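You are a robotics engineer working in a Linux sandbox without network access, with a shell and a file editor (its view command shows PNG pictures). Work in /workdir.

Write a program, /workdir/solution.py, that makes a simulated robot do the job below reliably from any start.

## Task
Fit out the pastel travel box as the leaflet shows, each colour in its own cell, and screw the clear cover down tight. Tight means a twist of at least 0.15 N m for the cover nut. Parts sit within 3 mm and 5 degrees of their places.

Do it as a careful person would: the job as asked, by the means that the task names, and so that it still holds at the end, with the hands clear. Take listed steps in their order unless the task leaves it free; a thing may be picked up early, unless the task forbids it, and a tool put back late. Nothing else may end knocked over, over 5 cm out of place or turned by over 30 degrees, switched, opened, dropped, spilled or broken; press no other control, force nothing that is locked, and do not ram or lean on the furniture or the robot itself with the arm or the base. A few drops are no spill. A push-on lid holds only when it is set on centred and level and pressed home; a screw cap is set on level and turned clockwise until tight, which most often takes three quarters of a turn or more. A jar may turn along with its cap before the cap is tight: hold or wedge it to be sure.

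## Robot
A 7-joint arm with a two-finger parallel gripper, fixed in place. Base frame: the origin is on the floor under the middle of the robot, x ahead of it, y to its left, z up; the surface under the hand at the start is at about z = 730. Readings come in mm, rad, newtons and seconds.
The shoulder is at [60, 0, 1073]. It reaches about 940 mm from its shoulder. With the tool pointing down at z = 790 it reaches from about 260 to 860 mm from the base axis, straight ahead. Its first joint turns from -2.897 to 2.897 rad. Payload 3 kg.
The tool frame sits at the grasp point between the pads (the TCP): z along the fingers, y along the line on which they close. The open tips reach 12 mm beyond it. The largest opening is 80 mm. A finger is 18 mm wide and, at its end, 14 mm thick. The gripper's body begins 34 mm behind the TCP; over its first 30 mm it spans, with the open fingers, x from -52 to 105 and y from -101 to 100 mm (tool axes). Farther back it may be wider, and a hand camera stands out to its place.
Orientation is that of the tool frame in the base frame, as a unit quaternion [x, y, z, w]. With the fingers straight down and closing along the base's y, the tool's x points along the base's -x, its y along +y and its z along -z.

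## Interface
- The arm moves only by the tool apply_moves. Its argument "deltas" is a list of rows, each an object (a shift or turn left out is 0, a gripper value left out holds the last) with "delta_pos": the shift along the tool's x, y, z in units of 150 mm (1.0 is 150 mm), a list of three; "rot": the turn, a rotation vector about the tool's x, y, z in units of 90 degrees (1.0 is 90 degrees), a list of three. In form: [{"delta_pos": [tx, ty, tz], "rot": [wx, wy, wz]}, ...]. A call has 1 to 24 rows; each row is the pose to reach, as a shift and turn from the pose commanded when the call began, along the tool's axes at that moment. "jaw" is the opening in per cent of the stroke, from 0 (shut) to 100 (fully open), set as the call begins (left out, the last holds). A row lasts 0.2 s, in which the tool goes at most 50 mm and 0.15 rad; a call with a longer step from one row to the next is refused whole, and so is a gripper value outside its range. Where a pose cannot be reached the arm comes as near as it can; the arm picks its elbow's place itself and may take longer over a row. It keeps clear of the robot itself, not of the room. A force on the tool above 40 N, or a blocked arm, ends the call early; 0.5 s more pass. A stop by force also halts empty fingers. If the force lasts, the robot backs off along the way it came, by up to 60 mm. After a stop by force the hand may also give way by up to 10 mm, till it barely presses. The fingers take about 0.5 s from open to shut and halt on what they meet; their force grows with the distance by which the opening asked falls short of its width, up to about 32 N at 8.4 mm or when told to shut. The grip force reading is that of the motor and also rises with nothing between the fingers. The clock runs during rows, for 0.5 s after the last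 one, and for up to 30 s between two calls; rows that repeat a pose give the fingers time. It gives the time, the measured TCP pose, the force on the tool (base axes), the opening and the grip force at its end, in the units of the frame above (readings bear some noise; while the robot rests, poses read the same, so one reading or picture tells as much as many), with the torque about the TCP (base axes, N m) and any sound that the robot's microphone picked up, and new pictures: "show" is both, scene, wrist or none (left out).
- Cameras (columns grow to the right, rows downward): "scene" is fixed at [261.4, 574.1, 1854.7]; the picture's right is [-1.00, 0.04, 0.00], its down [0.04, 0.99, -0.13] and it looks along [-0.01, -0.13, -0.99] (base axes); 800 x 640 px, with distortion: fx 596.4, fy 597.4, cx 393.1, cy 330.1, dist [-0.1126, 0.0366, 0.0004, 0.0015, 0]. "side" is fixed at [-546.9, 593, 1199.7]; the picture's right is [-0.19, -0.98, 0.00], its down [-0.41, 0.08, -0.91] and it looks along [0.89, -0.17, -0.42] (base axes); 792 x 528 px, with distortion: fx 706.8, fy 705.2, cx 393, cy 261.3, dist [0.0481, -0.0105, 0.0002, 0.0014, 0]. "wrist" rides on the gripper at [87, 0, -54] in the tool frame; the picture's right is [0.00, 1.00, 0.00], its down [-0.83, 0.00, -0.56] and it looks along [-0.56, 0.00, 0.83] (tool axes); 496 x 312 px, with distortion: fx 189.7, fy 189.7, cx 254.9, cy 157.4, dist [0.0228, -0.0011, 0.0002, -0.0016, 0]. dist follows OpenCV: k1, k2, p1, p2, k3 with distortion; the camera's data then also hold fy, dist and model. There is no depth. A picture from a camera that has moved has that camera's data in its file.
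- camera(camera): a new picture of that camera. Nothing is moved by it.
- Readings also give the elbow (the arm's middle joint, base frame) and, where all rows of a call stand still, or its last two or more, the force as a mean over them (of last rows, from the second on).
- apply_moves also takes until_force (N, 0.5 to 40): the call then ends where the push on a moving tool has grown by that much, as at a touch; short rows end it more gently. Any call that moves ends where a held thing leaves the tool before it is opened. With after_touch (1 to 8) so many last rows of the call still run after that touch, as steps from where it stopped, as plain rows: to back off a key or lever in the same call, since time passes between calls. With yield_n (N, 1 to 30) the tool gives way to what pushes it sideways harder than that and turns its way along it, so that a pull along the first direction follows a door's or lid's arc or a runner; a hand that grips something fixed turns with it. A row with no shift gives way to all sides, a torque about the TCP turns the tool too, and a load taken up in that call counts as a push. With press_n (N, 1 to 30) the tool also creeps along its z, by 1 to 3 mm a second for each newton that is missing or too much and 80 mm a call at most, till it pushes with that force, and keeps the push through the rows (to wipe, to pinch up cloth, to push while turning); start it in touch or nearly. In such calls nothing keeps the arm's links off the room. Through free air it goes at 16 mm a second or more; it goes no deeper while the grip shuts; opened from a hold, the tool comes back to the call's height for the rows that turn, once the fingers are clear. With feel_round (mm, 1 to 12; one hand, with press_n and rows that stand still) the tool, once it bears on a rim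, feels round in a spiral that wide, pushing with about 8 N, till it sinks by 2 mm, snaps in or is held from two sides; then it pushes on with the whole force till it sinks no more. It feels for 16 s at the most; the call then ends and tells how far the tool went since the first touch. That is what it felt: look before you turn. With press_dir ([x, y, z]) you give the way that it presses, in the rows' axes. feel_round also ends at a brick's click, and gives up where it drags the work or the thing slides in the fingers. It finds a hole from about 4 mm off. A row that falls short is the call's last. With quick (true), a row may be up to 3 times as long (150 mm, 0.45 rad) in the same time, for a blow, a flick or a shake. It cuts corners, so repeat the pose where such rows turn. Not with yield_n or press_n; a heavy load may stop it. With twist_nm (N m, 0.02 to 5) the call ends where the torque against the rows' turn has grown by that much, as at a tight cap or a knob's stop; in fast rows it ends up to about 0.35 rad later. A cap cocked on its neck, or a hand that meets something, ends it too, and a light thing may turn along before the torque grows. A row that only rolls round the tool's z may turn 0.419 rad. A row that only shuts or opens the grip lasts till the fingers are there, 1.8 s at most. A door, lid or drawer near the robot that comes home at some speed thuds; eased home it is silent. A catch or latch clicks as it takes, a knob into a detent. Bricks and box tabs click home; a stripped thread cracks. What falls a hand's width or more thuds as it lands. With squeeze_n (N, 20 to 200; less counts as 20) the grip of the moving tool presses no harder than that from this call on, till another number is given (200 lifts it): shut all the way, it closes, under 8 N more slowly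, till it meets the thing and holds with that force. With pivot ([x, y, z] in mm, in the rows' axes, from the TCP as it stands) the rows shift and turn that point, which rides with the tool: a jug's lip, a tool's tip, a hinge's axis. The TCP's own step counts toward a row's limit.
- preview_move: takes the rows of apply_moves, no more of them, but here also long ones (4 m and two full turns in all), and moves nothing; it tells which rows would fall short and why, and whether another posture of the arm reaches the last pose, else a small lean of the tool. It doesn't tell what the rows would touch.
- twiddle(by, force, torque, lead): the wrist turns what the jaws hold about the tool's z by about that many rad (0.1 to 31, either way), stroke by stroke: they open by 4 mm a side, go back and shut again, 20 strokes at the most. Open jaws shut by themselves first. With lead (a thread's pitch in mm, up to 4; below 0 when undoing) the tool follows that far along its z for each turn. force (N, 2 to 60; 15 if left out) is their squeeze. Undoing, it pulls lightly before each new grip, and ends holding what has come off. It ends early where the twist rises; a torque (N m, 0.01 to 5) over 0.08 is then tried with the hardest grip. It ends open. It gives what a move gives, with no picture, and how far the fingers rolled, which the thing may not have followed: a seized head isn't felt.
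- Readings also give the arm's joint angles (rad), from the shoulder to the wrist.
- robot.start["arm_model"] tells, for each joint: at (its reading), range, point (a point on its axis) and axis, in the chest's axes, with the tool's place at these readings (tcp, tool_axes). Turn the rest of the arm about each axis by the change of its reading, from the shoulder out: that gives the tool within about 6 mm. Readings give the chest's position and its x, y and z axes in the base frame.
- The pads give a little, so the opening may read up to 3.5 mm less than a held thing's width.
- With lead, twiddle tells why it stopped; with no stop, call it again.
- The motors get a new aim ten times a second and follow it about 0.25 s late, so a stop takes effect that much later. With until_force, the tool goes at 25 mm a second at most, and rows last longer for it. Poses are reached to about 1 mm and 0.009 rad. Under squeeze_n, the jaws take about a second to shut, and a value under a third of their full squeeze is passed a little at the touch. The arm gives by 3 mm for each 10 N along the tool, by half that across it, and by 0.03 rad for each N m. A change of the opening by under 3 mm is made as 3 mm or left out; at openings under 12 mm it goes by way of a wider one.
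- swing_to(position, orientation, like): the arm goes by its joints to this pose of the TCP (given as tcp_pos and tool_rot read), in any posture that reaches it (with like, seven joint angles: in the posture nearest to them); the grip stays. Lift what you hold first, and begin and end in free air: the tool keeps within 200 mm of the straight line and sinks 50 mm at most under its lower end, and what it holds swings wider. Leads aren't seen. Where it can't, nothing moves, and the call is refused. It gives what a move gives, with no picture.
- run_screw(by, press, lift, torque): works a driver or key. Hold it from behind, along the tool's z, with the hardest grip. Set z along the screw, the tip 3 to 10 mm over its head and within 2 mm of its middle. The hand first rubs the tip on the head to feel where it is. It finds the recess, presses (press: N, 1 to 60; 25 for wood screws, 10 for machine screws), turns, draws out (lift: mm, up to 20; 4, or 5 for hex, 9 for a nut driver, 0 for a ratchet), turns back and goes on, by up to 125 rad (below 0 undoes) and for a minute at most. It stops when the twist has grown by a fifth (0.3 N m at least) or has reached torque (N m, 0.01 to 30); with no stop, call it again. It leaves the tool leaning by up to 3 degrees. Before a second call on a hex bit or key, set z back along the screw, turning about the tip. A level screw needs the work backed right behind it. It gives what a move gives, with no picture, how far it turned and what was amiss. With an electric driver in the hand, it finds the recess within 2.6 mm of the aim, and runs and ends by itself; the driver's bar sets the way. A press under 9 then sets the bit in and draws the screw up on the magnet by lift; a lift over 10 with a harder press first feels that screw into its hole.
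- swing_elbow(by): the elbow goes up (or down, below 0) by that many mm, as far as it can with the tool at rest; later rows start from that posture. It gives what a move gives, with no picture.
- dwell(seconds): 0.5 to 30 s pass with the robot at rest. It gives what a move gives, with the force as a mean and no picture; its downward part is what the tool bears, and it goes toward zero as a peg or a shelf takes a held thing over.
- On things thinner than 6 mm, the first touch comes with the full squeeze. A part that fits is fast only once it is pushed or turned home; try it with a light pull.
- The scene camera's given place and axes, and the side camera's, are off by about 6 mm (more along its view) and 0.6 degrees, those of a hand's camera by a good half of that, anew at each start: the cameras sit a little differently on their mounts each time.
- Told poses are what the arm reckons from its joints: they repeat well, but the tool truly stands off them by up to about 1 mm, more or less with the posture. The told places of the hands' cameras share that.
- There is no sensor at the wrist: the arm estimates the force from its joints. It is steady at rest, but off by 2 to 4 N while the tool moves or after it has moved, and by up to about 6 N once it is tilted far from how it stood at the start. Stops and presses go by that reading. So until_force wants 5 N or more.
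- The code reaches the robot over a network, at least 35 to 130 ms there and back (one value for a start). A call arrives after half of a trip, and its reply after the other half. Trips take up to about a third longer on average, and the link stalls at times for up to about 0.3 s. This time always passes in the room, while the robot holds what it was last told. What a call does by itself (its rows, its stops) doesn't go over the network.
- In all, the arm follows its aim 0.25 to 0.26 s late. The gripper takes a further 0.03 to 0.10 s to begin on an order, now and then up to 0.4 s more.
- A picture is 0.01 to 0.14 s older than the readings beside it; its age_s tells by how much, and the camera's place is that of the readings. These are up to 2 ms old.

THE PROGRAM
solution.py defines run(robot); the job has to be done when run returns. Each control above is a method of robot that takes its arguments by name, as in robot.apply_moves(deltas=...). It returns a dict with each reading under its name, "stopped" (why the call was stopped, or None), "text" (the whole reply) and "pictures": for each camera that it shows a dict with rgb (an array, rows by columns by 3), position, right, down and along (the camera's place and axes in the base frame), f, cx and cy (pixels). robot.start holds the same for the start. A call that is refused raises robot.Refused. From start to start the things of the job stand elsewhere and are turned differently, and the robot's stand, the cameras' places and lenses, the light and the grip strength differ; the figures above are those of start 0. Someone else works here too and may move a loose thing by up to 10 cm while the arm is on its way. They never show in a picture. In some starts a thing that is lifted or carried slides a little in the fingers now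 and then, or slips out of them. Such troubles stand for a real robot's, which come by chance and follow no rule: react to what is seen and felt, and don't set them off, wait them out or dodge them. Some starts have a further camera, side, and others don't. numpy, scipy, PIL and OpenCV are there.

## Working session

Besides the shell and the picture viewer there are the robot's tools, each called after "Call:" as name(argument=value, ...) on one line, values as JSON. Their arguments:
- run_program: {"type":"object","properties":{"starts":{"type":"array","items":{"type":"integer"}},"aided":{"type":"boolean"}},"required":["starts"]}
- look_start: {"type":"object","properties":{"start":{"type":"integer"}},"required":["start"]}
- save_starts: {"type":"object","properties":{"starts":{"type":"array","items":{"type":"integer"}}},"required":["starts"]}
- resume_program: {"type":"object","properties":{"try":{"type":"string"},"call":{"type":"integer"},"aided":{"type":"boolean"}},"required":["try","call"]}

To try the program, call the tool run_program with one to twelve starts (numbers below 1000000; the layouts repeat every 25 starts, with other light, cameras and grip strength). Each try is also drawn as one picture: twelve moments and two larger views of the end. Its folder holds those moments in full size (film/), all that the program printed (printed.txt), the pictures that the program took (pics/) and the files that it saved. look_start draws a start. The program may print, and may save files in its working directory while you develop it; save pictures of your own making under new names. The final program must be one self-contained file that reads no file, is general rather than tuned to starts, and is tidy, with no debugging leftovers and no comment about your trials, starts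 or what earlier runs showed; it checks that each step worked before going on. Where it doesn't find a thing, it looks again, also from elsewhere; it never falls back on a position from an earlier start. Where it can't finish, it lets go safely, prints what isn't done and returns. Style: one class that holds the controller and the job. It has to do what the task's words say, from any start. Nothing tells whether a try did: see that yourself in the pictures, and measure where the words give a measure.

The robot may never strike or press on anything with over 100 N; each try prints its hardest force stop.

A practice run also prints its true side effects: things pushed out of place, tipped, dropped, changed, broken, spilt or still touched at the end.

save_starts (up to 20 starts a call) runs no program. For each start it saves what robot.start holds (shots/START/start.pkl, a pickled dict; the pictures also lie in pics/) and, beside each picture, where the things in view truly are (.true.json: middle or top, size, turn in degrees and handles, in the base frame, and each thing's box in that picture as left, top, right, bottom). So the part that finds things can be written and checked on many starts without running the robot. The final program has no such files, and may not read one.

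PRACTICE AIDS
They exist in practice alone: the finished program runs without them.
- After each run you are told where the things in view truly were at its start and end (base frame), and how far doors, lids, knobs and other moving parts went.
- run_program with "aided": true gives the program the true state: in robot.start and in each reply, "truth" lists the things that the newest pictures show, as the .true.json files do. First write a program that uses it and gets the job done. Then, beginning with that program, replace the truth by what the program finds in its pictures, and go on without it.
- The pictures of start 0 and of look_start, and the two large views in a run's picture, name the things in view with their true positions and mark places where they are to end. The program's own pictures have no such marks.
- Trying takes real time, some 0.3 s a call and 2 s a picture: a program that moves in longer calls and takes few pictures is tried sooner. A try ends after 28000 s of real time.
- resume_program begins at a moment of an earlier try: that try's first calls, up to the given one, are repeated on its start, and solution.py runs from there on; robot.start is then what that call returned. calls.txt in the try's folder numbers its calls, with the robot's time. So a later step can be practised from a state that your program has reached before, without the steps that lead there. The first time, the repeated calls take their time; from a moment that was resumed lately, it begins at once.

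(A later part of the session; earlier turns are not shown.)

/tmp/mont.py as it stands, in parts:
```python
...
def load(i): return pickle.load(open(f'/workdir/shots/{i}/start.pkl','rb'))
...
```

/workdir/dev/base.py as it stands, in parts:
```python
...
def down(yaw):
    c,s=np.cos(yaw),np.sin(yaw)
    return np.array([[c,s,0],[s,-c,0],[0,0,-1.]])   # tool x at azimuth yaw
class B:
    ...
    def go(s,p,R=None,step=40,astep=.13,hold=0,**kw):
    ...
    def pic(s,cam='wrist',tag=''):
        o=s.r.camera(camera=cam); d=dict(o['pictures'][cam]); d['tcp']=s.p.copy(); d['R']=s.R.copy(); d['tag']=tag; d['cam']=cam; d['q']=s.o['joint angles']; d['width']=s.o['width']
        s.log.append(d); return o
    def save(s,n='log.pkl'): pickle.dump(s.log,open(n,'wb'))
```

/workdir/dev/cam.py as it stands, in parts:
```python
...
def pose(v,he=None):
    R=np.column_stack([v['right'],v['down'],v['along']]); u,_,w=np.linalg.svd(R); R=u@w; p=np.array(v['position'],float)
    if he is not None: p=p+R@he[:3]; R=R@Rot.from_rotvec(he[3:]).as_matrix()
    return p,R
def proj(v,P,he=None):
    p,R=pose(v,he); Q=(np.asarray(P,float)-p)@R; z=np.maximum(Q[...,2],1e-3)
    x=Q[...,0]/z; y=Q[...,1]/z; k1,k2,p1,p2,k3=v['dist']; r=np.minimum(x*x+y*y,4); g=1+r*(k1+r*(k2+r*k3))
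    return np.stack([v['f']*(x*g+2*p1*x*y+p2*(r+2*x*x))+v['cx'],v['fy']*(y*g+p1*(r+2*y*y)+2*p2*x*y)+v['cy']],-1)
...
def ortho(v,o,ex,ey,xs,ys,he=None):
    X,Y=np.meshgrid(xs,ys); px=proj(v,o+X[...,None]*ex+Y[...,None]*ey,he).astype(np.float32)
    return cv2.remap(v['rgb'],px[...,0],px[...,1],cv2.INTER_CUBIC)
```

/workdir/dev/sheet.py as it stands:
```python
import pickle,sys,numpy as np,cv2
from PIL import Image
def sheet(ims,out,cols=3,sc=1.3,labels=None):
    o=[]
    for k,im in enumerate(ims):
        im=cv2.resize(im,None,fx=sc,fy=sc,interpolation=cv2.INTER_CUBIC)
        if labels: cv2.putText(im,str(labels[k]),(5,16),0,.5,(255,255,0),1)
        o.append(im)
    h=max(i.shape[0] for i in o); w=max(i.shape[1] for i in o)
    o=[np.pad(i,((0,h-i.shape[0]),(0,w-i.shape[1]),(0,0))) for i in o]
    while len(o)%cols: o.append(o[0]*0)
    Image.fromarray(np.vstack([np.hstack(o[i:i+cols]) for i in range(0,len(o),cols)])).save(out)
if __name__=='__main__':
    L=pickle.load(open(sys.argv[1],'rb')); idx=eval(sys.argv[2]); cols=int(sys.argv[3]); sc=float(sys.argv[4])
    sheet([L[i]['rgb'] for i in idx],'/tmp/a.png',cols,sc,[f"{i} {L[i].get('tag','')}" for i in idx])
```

View /tmp/a.png

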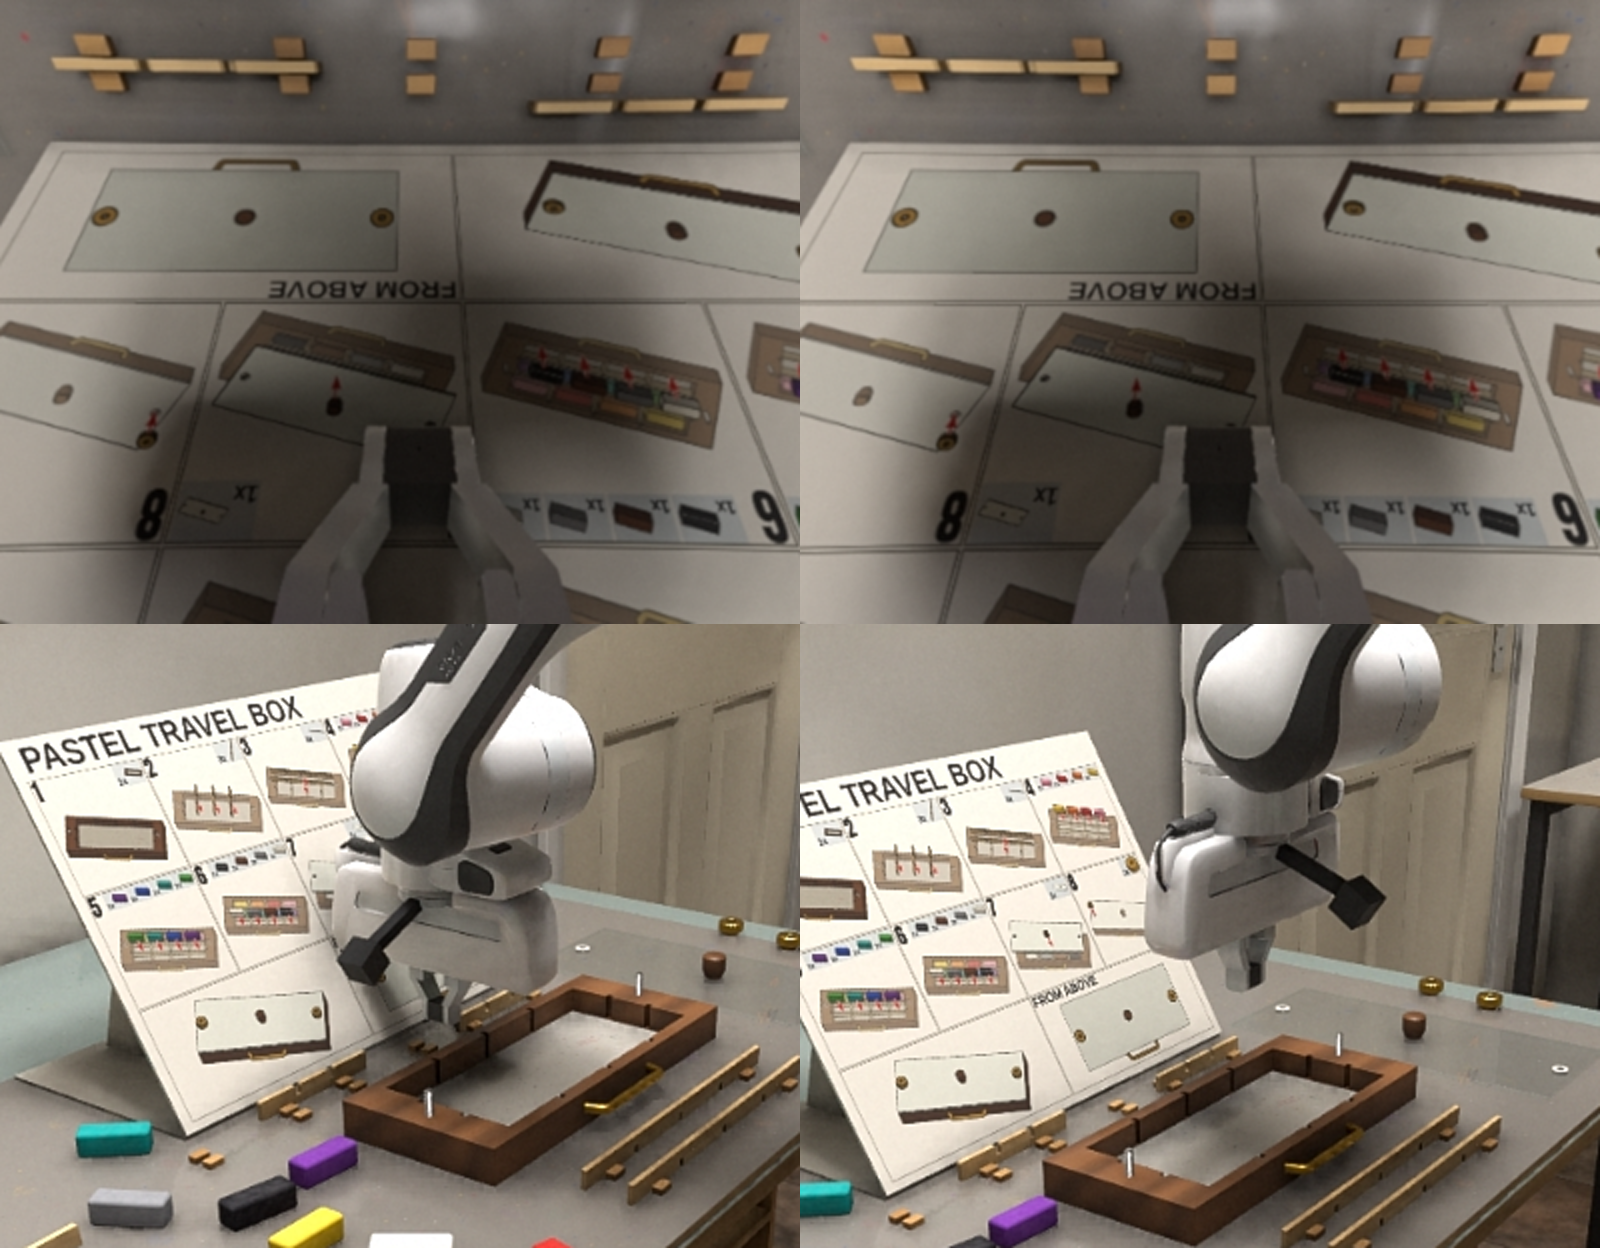

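```bash
cd /workdir; cat dev/base.py > solution.py; cat >> solution.py <<'E'
def run(robot):
    b=B(robot)
    a=-.7842; c=np.array([435.24,394.71,738.7]); Rb=Rot.from_euler('z',a).as_matrix()
    W=lambda x,y,z: c+Rb@np.array([x,y,z],float)
    def T(yw,tl=0,rl=0): return down(a+np.radians(yw))@Rot.from_euler('y',-tl,degrees=True).as_matrix()@Rot.from_euler('x',rl,degrees=True).as_matrix()
    def rep(t): print('   ##',t,np.round((b.p-c)@Rb,1),np.round(b.R.T@[0,0,-1],4),b.o['ft_force'],b.o['moment'],bool(b.o['stopped']))
    P=np.array([-130,560,1060.])
    b.go([100,560,1100],down(np.radians(180)),jaw=30)
    for yw in (180,225,270,355):
        b.go(P,down(np.radians(yw-5))); b.pic('side',tag=str(yw))
    b.go([100,560,1100],down(np.radians(270)),jaw=0)
    b.go(W(-560,-30,150),T(-90))
    for tl,rl in [(0,0),(0,10),(0,-10),(0,20),(0,28),(0,-28),(0,35),(0,-35),(0,45),(0,-45),(20,0),(-20,0),(35,0),(-35,0),(50,0),(-50,0),(20,28),(-20,28)]:
        b.go(W(-590,-20,110),T(-90,tl,rl)); 
        z=max(16,101*abs(np.sin(np.radians(rl)))+105*abs(np.sin(np.radians(tl)))-34*np.cos(np.radians(rl))*np.cos(np.radians(tl))+8)-9
        b.go(W(-590,-20,z+3)); b.go(W(-590,-20,-8),until_force=5,step=4); rep((tl,rl)); b.go(W(-590,-20,110))
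    b.save()
E
```

```text
(no output)
```

Call:
run_program(starts=[0])

```text
start 0: the program ran to its end; ended at 113 s after 83 calls; force stops 0; side effects: none; picture: runs/006_start0/film.png
truly, at the start (base frame, mm): pastel travel box middle [429.0, 387.0, 764.0], turned -45.0 degrees; short divider middle [203.0, 771.0, 745.0], turned 126.0 degrees; short divider middle [448.0, 571.0, 747.0], turned -45.0 degrees; short divider middle [593.0, 404.0, 747.0], turned -45.0 degrees; long divider middle [327.0, 284.0, 747.0], turned -45.0 degrees; long divider middle [352.0, 310.0, 747.0], turned -45.0 degrees; jumbo pastel middle [215.0, 587.0, 748.0], turned -46.0 degrees; jumbo pastel middle [98.0, 517.0, 748.0], turned 58.0 degrees; jumbo pastel middle [150.0, 436.0, 748.0], turned 30.0 degrees; jumbo pastel middle [122.0, 667.0, 748.0], turned -89.0 degrees; jumbo pastel middle [51.0, 560.0, 748.0], turned 67.0 degrees; jumbo pastel middle [375.0, 713.0, 748.0], turned -93.0 degrees; jumbo pastel middle [175.0, 634.0, 748.0], turned 51.0 degrees; jumbo pastel middle [315.0, 571.0, 748.0], turned -49.0 degrees; jumbo pastel middle [186.0, 525.0, 748.0], turned -101.0 degrees; jumbo pastel middle [273.0, 696.0, 748.0], turned -106.0 degrees
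truly, at the end (base frame, mm): pastel travel box middle [429.0, 387.0, 764.0], turned -45.0 degrees; short divider middle [203.0, 771.0, 745.0], turned 126.0 degrees; short divider middle [448.0, 571.0, 747.0], turned -45.0 degrees; short divider middle [593.0, 404.0, 747.0], turned -45.0 degrees; long divider middle [327.0, 284.0, 747.0], turned -45.0 degrees; long divider middle [352.0, 310.0, 747.0], turned -45.0 degrees; jumbo pastel middle [215.0, 587.0, 748.0], turned -46.0 degrees; jumbo pastel middle [98.0, 517.0, 748.0], turned 58.0 degrees; jumbo pastel middle [150.0, 436.0, 748.0], turned 30.0 degrees; jumbo pastel middle [122.0, 667.0, 748.0], turned -89.0 degrees; jumbo pastel middle [51.0, 560.0, 748.0], turned 67.0 degrees; jumbo pastel middle [375.0, 713.0, 748.0], turned -93.0 degrees; jumbo pastel middle [175.0, 634.0, 748.0], turned 51.0 degrees; jumbo pastel middle [315.0, 571.0, 748.0], turned -49.0 degrees; jumbo pastel middle [186.0, 525.0, 748.0], turned -101.0 degrees; jumbo pastel middle [273.0, 696.0, 748.0], turned -106.0 degrees
8.1 [-0.5, -0.3, 2.0] [2.142, 1.223, -0.632, 1.304, -0.572, 0.398, 1.723] 0.0
   ## (50, 0) [-590.1  -20.2   32.2] [7.630e-01 7.000e-04 6.464e-01] [-0.5, -0.3, 2.0] [-0.22, 0.21, 0.11] True
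go [  3.4 797.2 848.7] err [-0.02 -0.24  0.5 ] [ 0.001  -0.0025  0.0004] None 99.2 [0.6, -1.1, 1.1] [2.169, 1.049, -0.637, 1.415, -0.588, 0.429, 1.648] 0.0
go [  3.4 797.2 848.7] err [ 0.68 -0.74  0.1 ] [ 0.5744 -0.5694 -0.0011] None 101.4 [0.3, 0.3, 0.2] [1.611, 1.312, 0.061, 0.51, -0.01, 1.361, 0.841] 0.0
go [  3.4 797.2 799.3] err [ 0.68 -2.14 13.22] [0. 0. 0.] None 102.4 [0.6, 1.7, -1.1] [1.616, 1.401, 0.054, 0.438, -0.005, 1.344, 0.84] 0.0
go [  3.4 797.2 730.7] err [ 0.68 -4.24 57.8 ] [ 0.0008 -0.0018  0.    ] None 104.4 [-0.1, -1.3, 1.0] [1.616, 1.428, 0.051, 0.452, -0.003, 1.304, 0.838] 0.0
   ## (-50, 0) [-586.5  -22.5   49.8] [-0.062  -0.0019  0.9981] [-0.1, -1.3, 1.0] [0.34, -0.06, 0.13] False
go [  3.4 797.2 848.7] err [-0.32  0.06  0.6 ] [ 0.0018  0.0008 -0.0001] None 105.3 [-0.6, 0.4, -2.4] [1.62, 1.333, 0.044, 0.469, 0.005, 1.377, 0.841] 0.0
go [  3.4 797.2 848.7] err [ 0.08 -0.84  0.  ] [0.0592 0.6046 0.0712] None 106.1 [-0.5, 0.7, -1.9] [1.623, 1.304, 0.042, 0.525, -0.019, 1.354, 0.853] 0.0
go [  3.4 797.2 795.8] err [-0.42 -2.04  9.68] [ 0.0037  0.0015 -0.0001] None 107.0 [0.3, -0.8, 0.2] [1.625, 1.398, 0.045, 0.463, -0.024, 1.318, 0.853] 0.0
go [  3.4 797.2 730.7] err [-0.32 -2.54 54.6 ] [ 0.0071 -0.0014 -0.    ] None 108.8 [0.5, 0.2, 0.8] [1.627, 1.424, 0.042, 0.468, -0.021, 1.281, 0.853] 0.0
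   ## (20, 28) [-588.4  -22.    46.6] [-0.0361  0.0088  0.9993] [0.5, 0.2, 0.8] [0.02, 0.12, -0.04] False
go [  3.4 797.2 848.7] err [ 0.08 -0.24  0.1 ] [ 0.0018  0.0008 -0.    ] None 109.8 [-0.4, 1.2, -0.8] [1.625, 1.248, 0.033, 0.628, -0.01, 1.295, 0.852] 0.0
go [  3.4 797.2 848.7] err [-0.22 -0.04  0.2 ] [ 0.5468  0.1179 -0.0934] None 110.5 [0.7, 0.8, -1.1] [1.627, 1.295, 0.033, 0.539, -0.009, 1.344, 0.852] 0.0
go [  3.4 797.2 795.8] err [ 0.28 -3.14  0.18] [-0.0045  0.0003  0.    ] None 111.7 [0.3, 0.9, -0.2] [1.627, 1.395, 0.033, 0.492, -0.01, 1.293, 0.85] 0.0
go [  3.4 797.2 730.7] err [ 0.28 -3.04 65.3 ] [0. 0. 0.] None 112.4 [0.4, 0.9, -0.2] [1.627, 1.395, 0.033, 0.492, -0.01, 1.293, 0.85] 0.0
   ## (-20, 28) [-587.7  -22.    57.3] [-0.0429  0.0147  0.999 ] [0.4, 0.9, -0.2] [-0.05, -0.03, 0.17] False
go [  3.4 797.2 848.7] err [ 0.48 -0.34 -0.5 ] [ 0.0008 -0.0018  0.    ] None 113.4 [-0.2, -0.4, -2.8] [1.627, 1.307, 0.03, 0.518, -0.005, 1.356, 0.85] 0.0
```

```bash
cd /workdir; grep '##' runs/006_start0/printed.txt | cut -c1-140; python3 - <<'E'
import pickle,sys; sys.path.insert(0,'dev')
from sheet import sheet
from cam import *
L=pickle.load(open('runs/006_start0/log.pkl','rb'))
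o=[]
for v,ax in zip(L,(1,1,0,1)):
    R=v['R']; im=ortho(v,v['tcp'],R[:,ax],R[:,2],np.arange(-130,130,.33),np.arange(-150,30,.33)).copy()
    for t in range(-120,130,20): cv2.line(im,(int((t+130)/.33),0),(int((t+130)/.33),600),(255,0,0) if t==0 else (0,160,255),1)
    for t in range(-140,30,20): cv2.line(im,(0,int((t+150)/.33)),(900,int((t+150)/.33)),(255,0,0) if t==0 else (0,160,255),1)
    o.append(im)
sheet(o,'/tmp/a.png',2,1)
E
```

```text
   ## (0, 0) [-588.8  -21.7    5.4] [ 0.0034 -0.0029  1.    ] [-1.1, -0.2, -1.2] [0.03, -0.04, -0.05] False
   ## (0, 10) [-586.6  -22.7   42.9] [0.0057 0.0543 0.9985] [-0.5, 1.0, -0.3] [-0.18, -0.07, 0.05] False
   ## (0, -10) [-590.   -19.6    6.1] [-0.0012 -0.1733  0.9849] [0.0, -0.8, 0.4] [0.17, -0.1, 0.13] True
   ## (0, 20) [-586.2  -23.3   50.9] [-4.000e-04  5.830e-02  9.983e-01] [0.2, 1.3, 0.2] [-0.11, 0.06, 0.02] False
   ## (0, 28) [-586.6  -22.7   44.4] [0.0056 0.0543 0.9985] [-0.3, 0.3, -0.3] [-0.02, -0.04, 0.0] False
   ## (0, -28) [-589.2  -20.     8.7] [ 7.000e-04 -4.666e-01  8.845e-01] [0.9, -1.2, 1.3] [0.03, 0.06, 0.14] True
   ## (0, 35) [-586.   -23.    51.5] [-6.000e-04  5.380e-02  9.986e-01] [-0.3, 0.7, 0.3] [-0.05, -0.1, 0.0] False
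   ## (0, -35) [-589.5  -19.8   15.7] [ 1.000e-04 -5.627e-01  8.267e-01] [0.3, -0.8, -0.2] [0.13, 0.0, 0.05] True
   ## (0, 45) [-586.7  -22.5   50.2] [-0.0029  0.0486  0.9988] [0.0, 0.7, 0.4] [-0.08, -0.01, 0.08] False
   ## (0, -45) [-590.   -20.2   33.1] [ 6.000e-04 -7.045e-01  7.097e-01] [0.6, -0.7, -2.8] [0.19, 0.09, 0.03] True
   ## (20, 0) [-589.7  -20.2    6. ] [3.409e-01 5.000e-04 9.401e-01] [1.0, -2.0, 1.0] [0.03, 0.18, 0.16] True
   ## (-20, 0) [-586.3  -22.2   46.4] [-0.063  -0.0046  0.998 ] [0.7, 0.9, 0.3] [-0.11, -0.08, 0.04] False
   ## (35, 0) [-590.   -20.     6.7] [ 0.5744 -0.0028  0.8186] [-0.9, -0.6, 1.6] [-0.11, 0.15, 0.17] True
   ## (-35, 0) [-587.1  -22.7   48.1] [-5.830e-02 -5.000e-04  9.983e-01] [0.4, -1.0, -0.5] [0.11, 0.05, 0.08] False
   ## (50, 0) [-590.1  -20.2   32.2] [7.630e-01 7.000e-04 6.464e-01] [-0.5, -0.3, 2.0] [-0.22, 0.21, 0.11] True
   ## (-50, 0) [-586.5  -22.5   49.8] [-0.062  -0.0019  0.9981] [-0.1, -1.3, 1.0] [0.34, -0.06, 0.13] False
   ## (20, 28) [-588.4  -22.    46.6] [-0.0361  0.0088  0.9993] [0.5, 0.2, 0.8] [0.02, 0.12, -0.04] False
   ## (-20, 28) [-587.7  -22.    57.3] [-0.0429  0.0147  0.999 ] [0.4, 0.9, -0.2] [-0.05, -0.03, 0.17] False
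```

View /tmp/a.png

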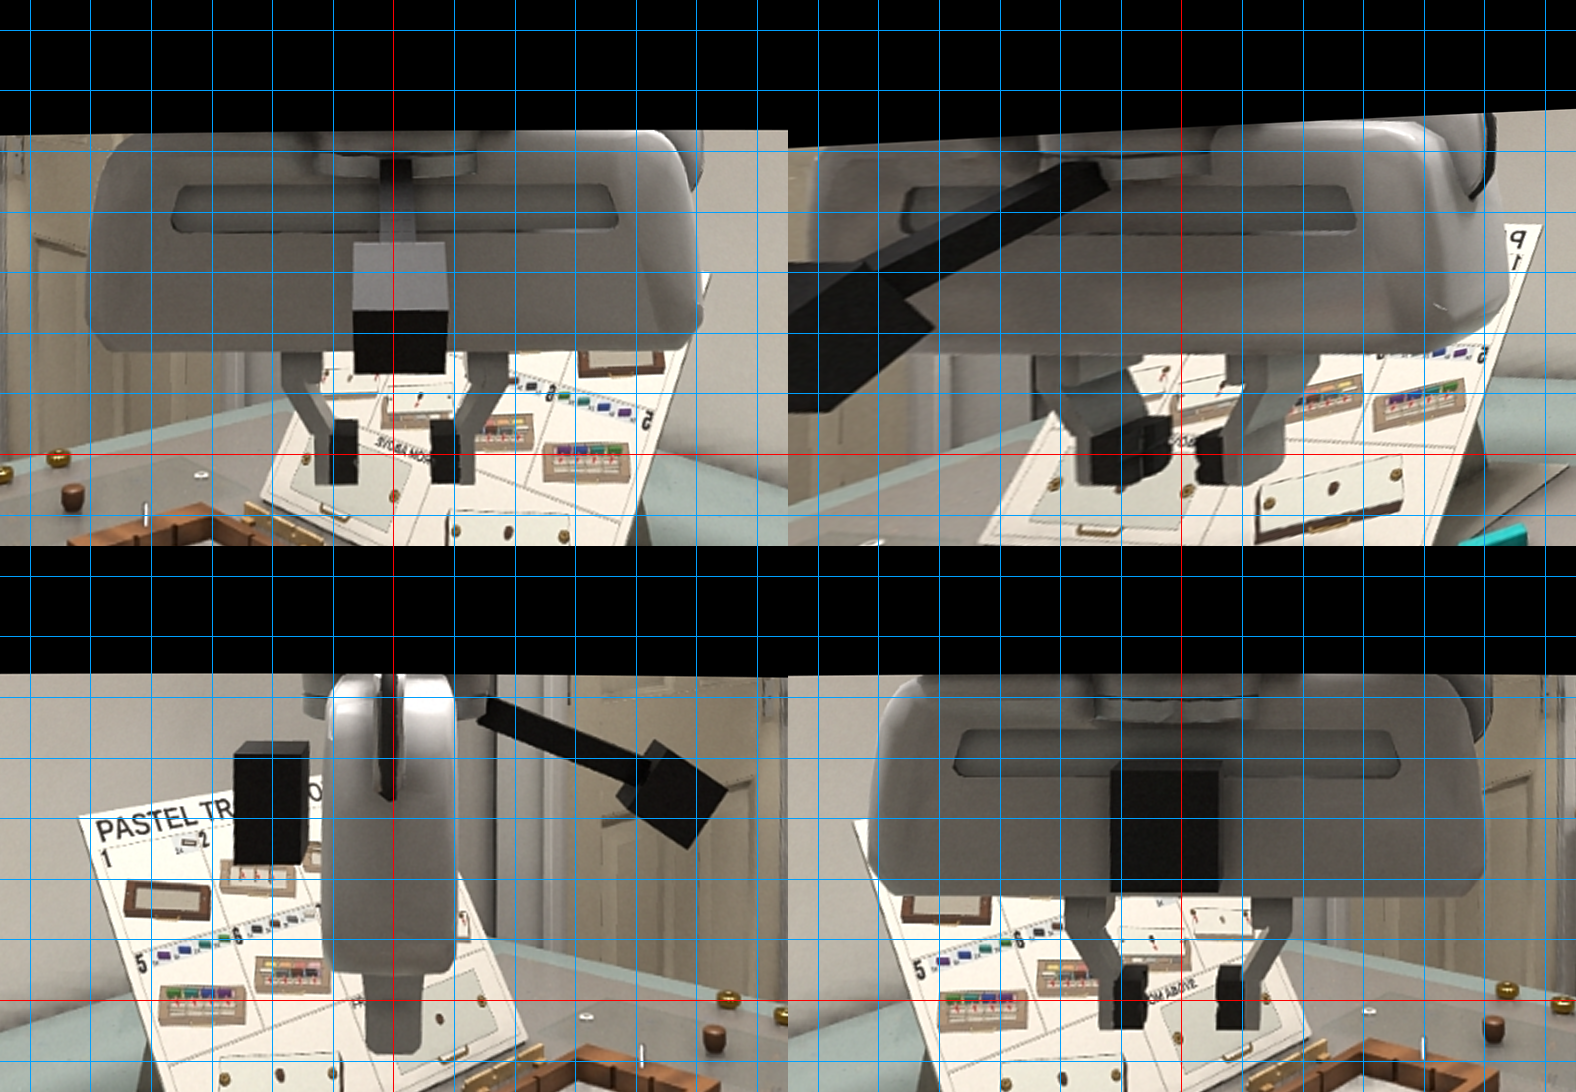

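```bash
cd /workdir; cat > /tmp/o.py <<'E'
import sys,json; sys.path.insert(0,'/workdir/dev')
from cam import *; from sheet import sheet
A=[];B=[];la=[];lb=[]
for i in range(40):
    s=pickle.load(open(f'shots/{i}/start.pkl','rb'))
    t=[x for x in json.load(open(f'shots/{i}/pics/000_scene.true.json'))['things'] if 'box' in x['name']][0]
    Rb=Rot.from_euler('z',t['yaw'],degrees=True).as_matrix(); o=np.array([*t['centre'][:2],738.7])+10*Rb[:,1]
    X,Y,Z=Rb.T; U=.509*Y+.861*Z
    v=s['pictures']['side']
    if i<25:
        A.append(ortho(v,o+153*Y+6*Z,X,U,np.arange(-240,200,1.15),np.arange(275,100,-1.15))); la.append(i)
    if i in(5,30,11,36,12,37,15,17,21,13):
        for c in('scene','side'):
            v=s['pictures'][c]
            P=o+(-432*X+133*Y if i in(5,30) else 415*X+(0 if i not in (11,36) else -130)*Y)
            px=proj(v,P).astype(int); im=np.pad(v['rgb'],((80,80),(80,80),(0,0)))[px[1]+20:px[1]+140,px[0]+20:px[0]+140]
            B.append(im); lb.append(f'{i} {c}')
sheet(A,'/tmp/a.png',5,1,la); sheet(B,'/tmp/b.png',6,2.6,lb)
E
python3 /tmp/o.py
```

```text
(no output)
```

View /tmp/a.png

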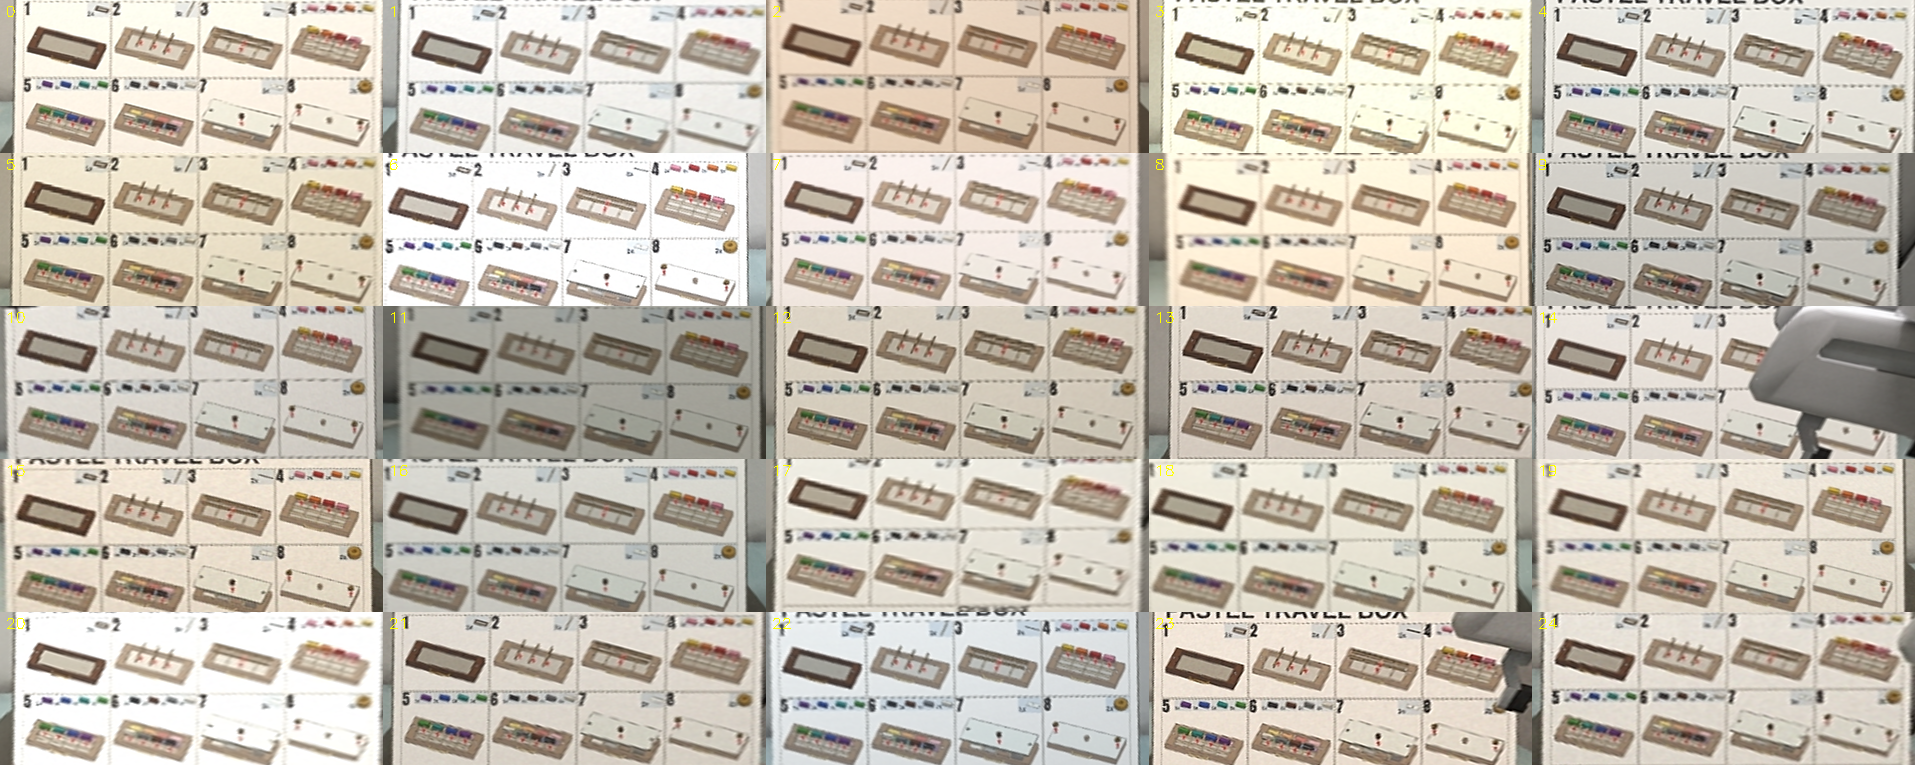

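View /tmp/b.png

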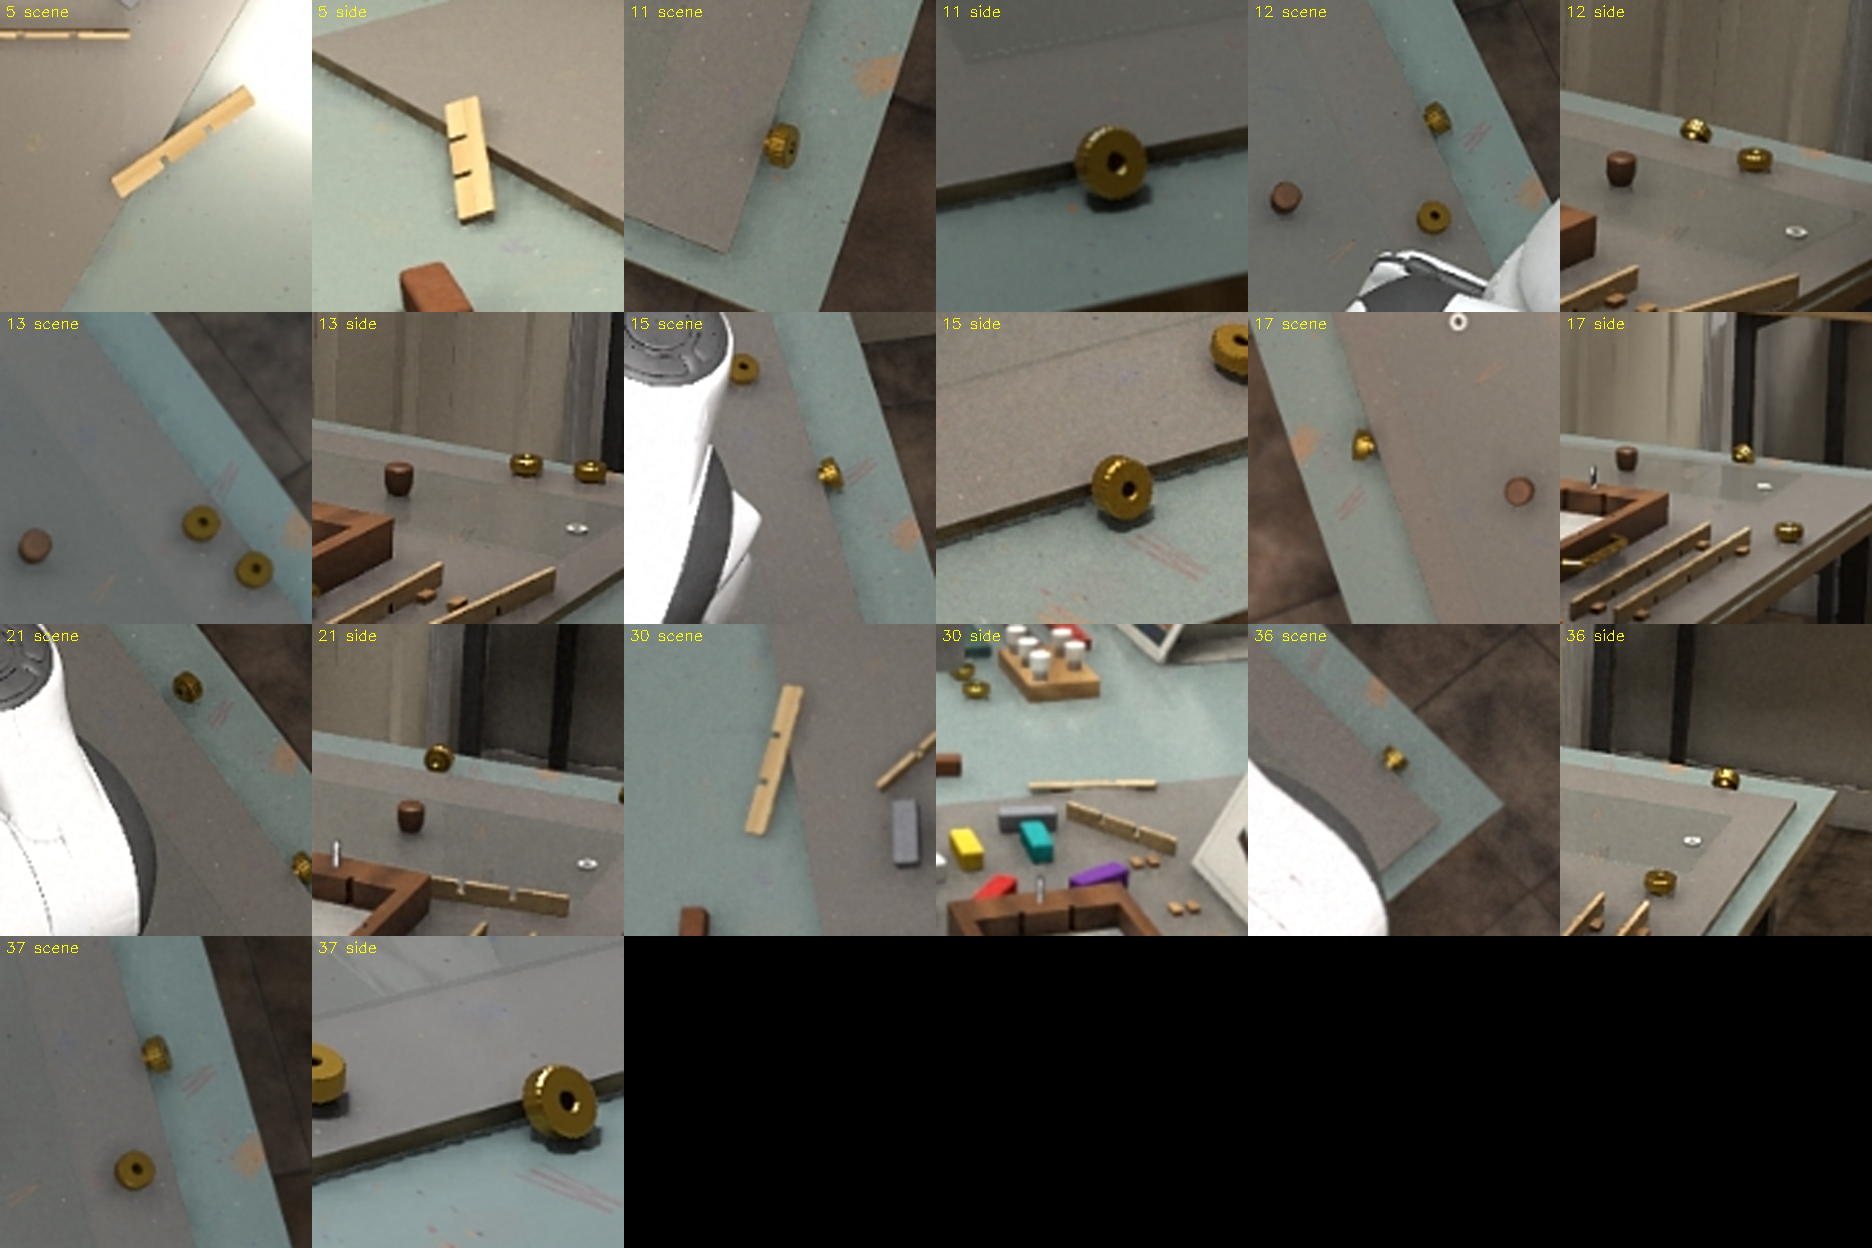

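```bash
cd /workdir; cat > /tmp/q.py <<'E'
import sys,json; sys.path.insert(0,'/workdir/dev')
from cam import *
L=pickle.load(open('runs/004_start0/log.pkl','rb'))+pickle.load(open('runs/003_start0/log.pkl','rb'))
L=[v for v in L if v['cam']=='wrist']
M=np.array([v['R'].T@pose(v)[1] for v in L]); Rm=Rot.from_matrix(M).mean().as_matrix(); print(Rm, np.mean([v['R'].T@(v['position']-v['tcp']) for v in L],0))
s=pickle.load(open('shots/0/start.pkl','rb')); am=s['arm_model']
def fk(q):
    T=np.eye(4)
    for a,p,d in zip(am['axis'],am['point'],np.array(q)-am['at']):
        R=Rot.from_rotvec(np.array(a)/np.linalg.norm(a)*d).as_matrix(); A=np.eye(4); A[:3,:3]=R; A[:3,3]=p-R@p; T=T@A
    return T[:3,:3]@np.array(am['tool_axes']).T, T[:3,:3]@am['tcp']+T[:3,3]+s['chest position']
for v in L[:27]:
    R=pose(v)[1]@Rm.T; Rf,pf=fk(v['q'])
    print(v['tcp'],np.round(Rot.from_matrix(R).as_euler('xyz',degrees=True),2),np.round(Rot.from_matrix(R).as_rotvec(degrees=True),2),np.round(pf-v['tcp'],1),np.round(Rot.from_matrix(Rf@R.T).magnitude(),4))
for i in (1,2,3,4):
    s=pickle.load(open(f'shots/{i}/start.pkl','rb')); v=s['pictures']['wrist']; R=Rot.from_quat(s['tool_rot']).as_matrix()
    print(np.round(R.T@(v['position']-s['tcp_pos']),1),np.round(R.T@v['along'],3),v['cx'],v['cy'],v['dist'])
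E
python3 /tmp/q.py
```

```text
[[-1.37525651e-03 -8.26415878e-01 -5.63058527e-01]
 [ 9.99998652e-01 -1.64132490e-03 -3.34560277e-05]
 [-8.96513386e-04 -5.63057814e-01  8.26417022e-01]] [ 8.72110579e+01 -5.83613602e-02 -5.37984290e+01]
[436.3 393.8 849. ] [-1.7992e+02  1.6000e-01 -1.3544e+02] [-6.818e+01  1.664e+02 -3.000e-02] [ 0.6 -0.7  0.2] 0.0014
[435.9 394.7 849.8] [-179.86   19.91 -134.97] [-61.7  148.94  10.65] [ 0.3 -0.8 -0.3] 0.0021
[436.4 393.6 848.8] [-179.94  -19.72 -134.85] [  61.99 -149.09   10.85] [-0.2  0.1  0.2] 0.0008
[435.9 394.3 849.1] [-160.23   -0.22 -134.99] [-65.3  157.45 -27.57] [ 0.6 -0.6  0.6] 0.0013
[436.1 394.  848.6] [ 160.11    0.2  -134.89] [  65.39 -157.29  -27.7 ] [ 0.3 -0.3 -0.3] 0.0017
[478.1 352.  848.7] [179.83  -0.33 134.85] [ -69.   -165.99   -0.45] [-0.6 -0.1 -0.4] 0.0032
[443.6 387.1 849.6] [179.81  -0.27  60.13] [155.76  90.16   0.51] [-0.1 -0.5  0.1] 0.0032
[443.7 387.  849.4] [179.82  -0.25  60.13] [155.75  90.16   0.48] [-0.2 -0.4  0.3] 0.003
[435.5 393.7 849. ] [ 179.65   -0.44 -179.68] [   0.5  -179.56   -0.55] [-0.4 -0.   0.6] 0.0016
[436.1 394.  848.8] [-1.7940e+02 -5.0000e-02 -1.3505e+02] [-68.74 166.15  -0.9 ] [-0.6  0.1 -0.2] 0.0026
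[436.2 393.9 848.9] [ 1.7990e+02 -1.0000e-02 -1.3508e+02] [ 6.875e+01 -1.663e+02 -1.500e-01] [ 0.5 -1.1  0.4] 0.0013
[436.2 394.5 848.9] [ 179.88    0.   -135.06] [  68.77 -166.29   -0.18] [-0.1 -0.7 -0.4] 0.002
[579.9 390.7 814.1] [ 1.7984e+02 -3.0000e-02 -1.3510e+02] [  68.7  -166.28   -0.22] [-0.  -0.7 -0.1] 0.0017
[428.9 557.5 814.6] [ 1.7992e+02 -1.0000e-02 -1.3507e+02] [ 6.877e+01 -1.663e+02 -1.100e-01] [-0.6  0.2  0.6] 0.002
[558.7 313.8 813.4] [ 179.88   -0.   -135.07] [  68.76 -166.3    -0.18] [-0.6  0.3 -0.3] 0.0028
[537.2 293.  814.2] [1.7985e+02 1.5000e-01 1.3532e+02] [6.8340e+01 1.6631e+02 1.4000e-01] [-0.2 -0.3 -0.2] 0.0023
[634.1 195.7 813. ] [179.82  -0.3  135.02] [ -68.77 -166.11   -0.44] [-0.4 -0.4  0.1] 0.0015
[633.9 196.3 794. ] [ 179.93   -0.36 -134.89] [ 6.891e+01 -1.659e+02  1.100e-01] [ 0.4 -1.5  0.1] 0.0022
[705.2 266.5 795. ] [ 179.89    0.24 -134.96] [-68.87 166.1    0.3 ] [-0.2 -0.1 -0.2] 0.0025
[541.  105.2 778.6] [-1.7966e+02  8.0000e-02 -1.3527e+02] [-68.42 166.27  -0.44] [-0.3 -0.  -0.1] 0.0015
[719.2 110.5 788.7] [ 1.7984e+02  1.1000e-01 -1.3528e+02] [-68.47 166.43   0.3 ] [-0.3 -0.1 -0.1] 0.0032
[719.5 112.  778.7] [ 1.7977e+02  1.0000e-01 -1.7986e+02] [ -0.23 179.9    0.36] [-0.1 -0.6 -0.1] 0.0014
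[577.1 110.4 819. ] [-179.75   -0.34 -134.59] [  69.39 -165.85    0.57] [-0.5 -0.7  0.2] 0.001
[393.8 253.7 820.4] [ 179.85    0.39 -135.19] [-68.49 166.13   0.45] [-0.1  0.1  0.3] 0.0007
[393.3 251.9 783.3] [ 179.75   -0.34 -135.19] [ 6.8450e+01 -1.6603e+02 -1.6000e-01] [-0.2 -0.3  0.2] 0.0004
[344.1 302.3 819.8] [-1.7984e+02  4.0000e-02 -1.3474e+02] [-69.23 166.05  -0.2 ] [-0.1  0.4  0.1] 0.0017
[436.6 393.4 838.6] [ 1.7986e+02  1.2000e-01 -1.3474e+02] [-69.23 166.09   0.27] [ 0.  -0.3  0.2] 0.0012
[ 86.   -0.9 -53.9] [-0.562  0.001  0.827] 254.9 157.4 [ 0.0228 -0.0011  0.0002 -0.0016  0.    ]
[ 87.4   0.  -53.9] [-0.563  0.     0.826] 254.9 157.4 [ 0.0228 -0.0011  0.0002 -0.0016  0.    ]
[ 86.1  -0.2 -53.8] [-0.562 -0.001  0.827] 254.9 157.4 [ 0.0228 -0.0011  0.0002 -0.0016  0.    ]
[ 86.7  -0.6 -53.7] [-0.563 -0.002  0.827] 254.9 157.4 [ 0.0228 -0.0011  0.0002 -0.0016  0.    ]
```

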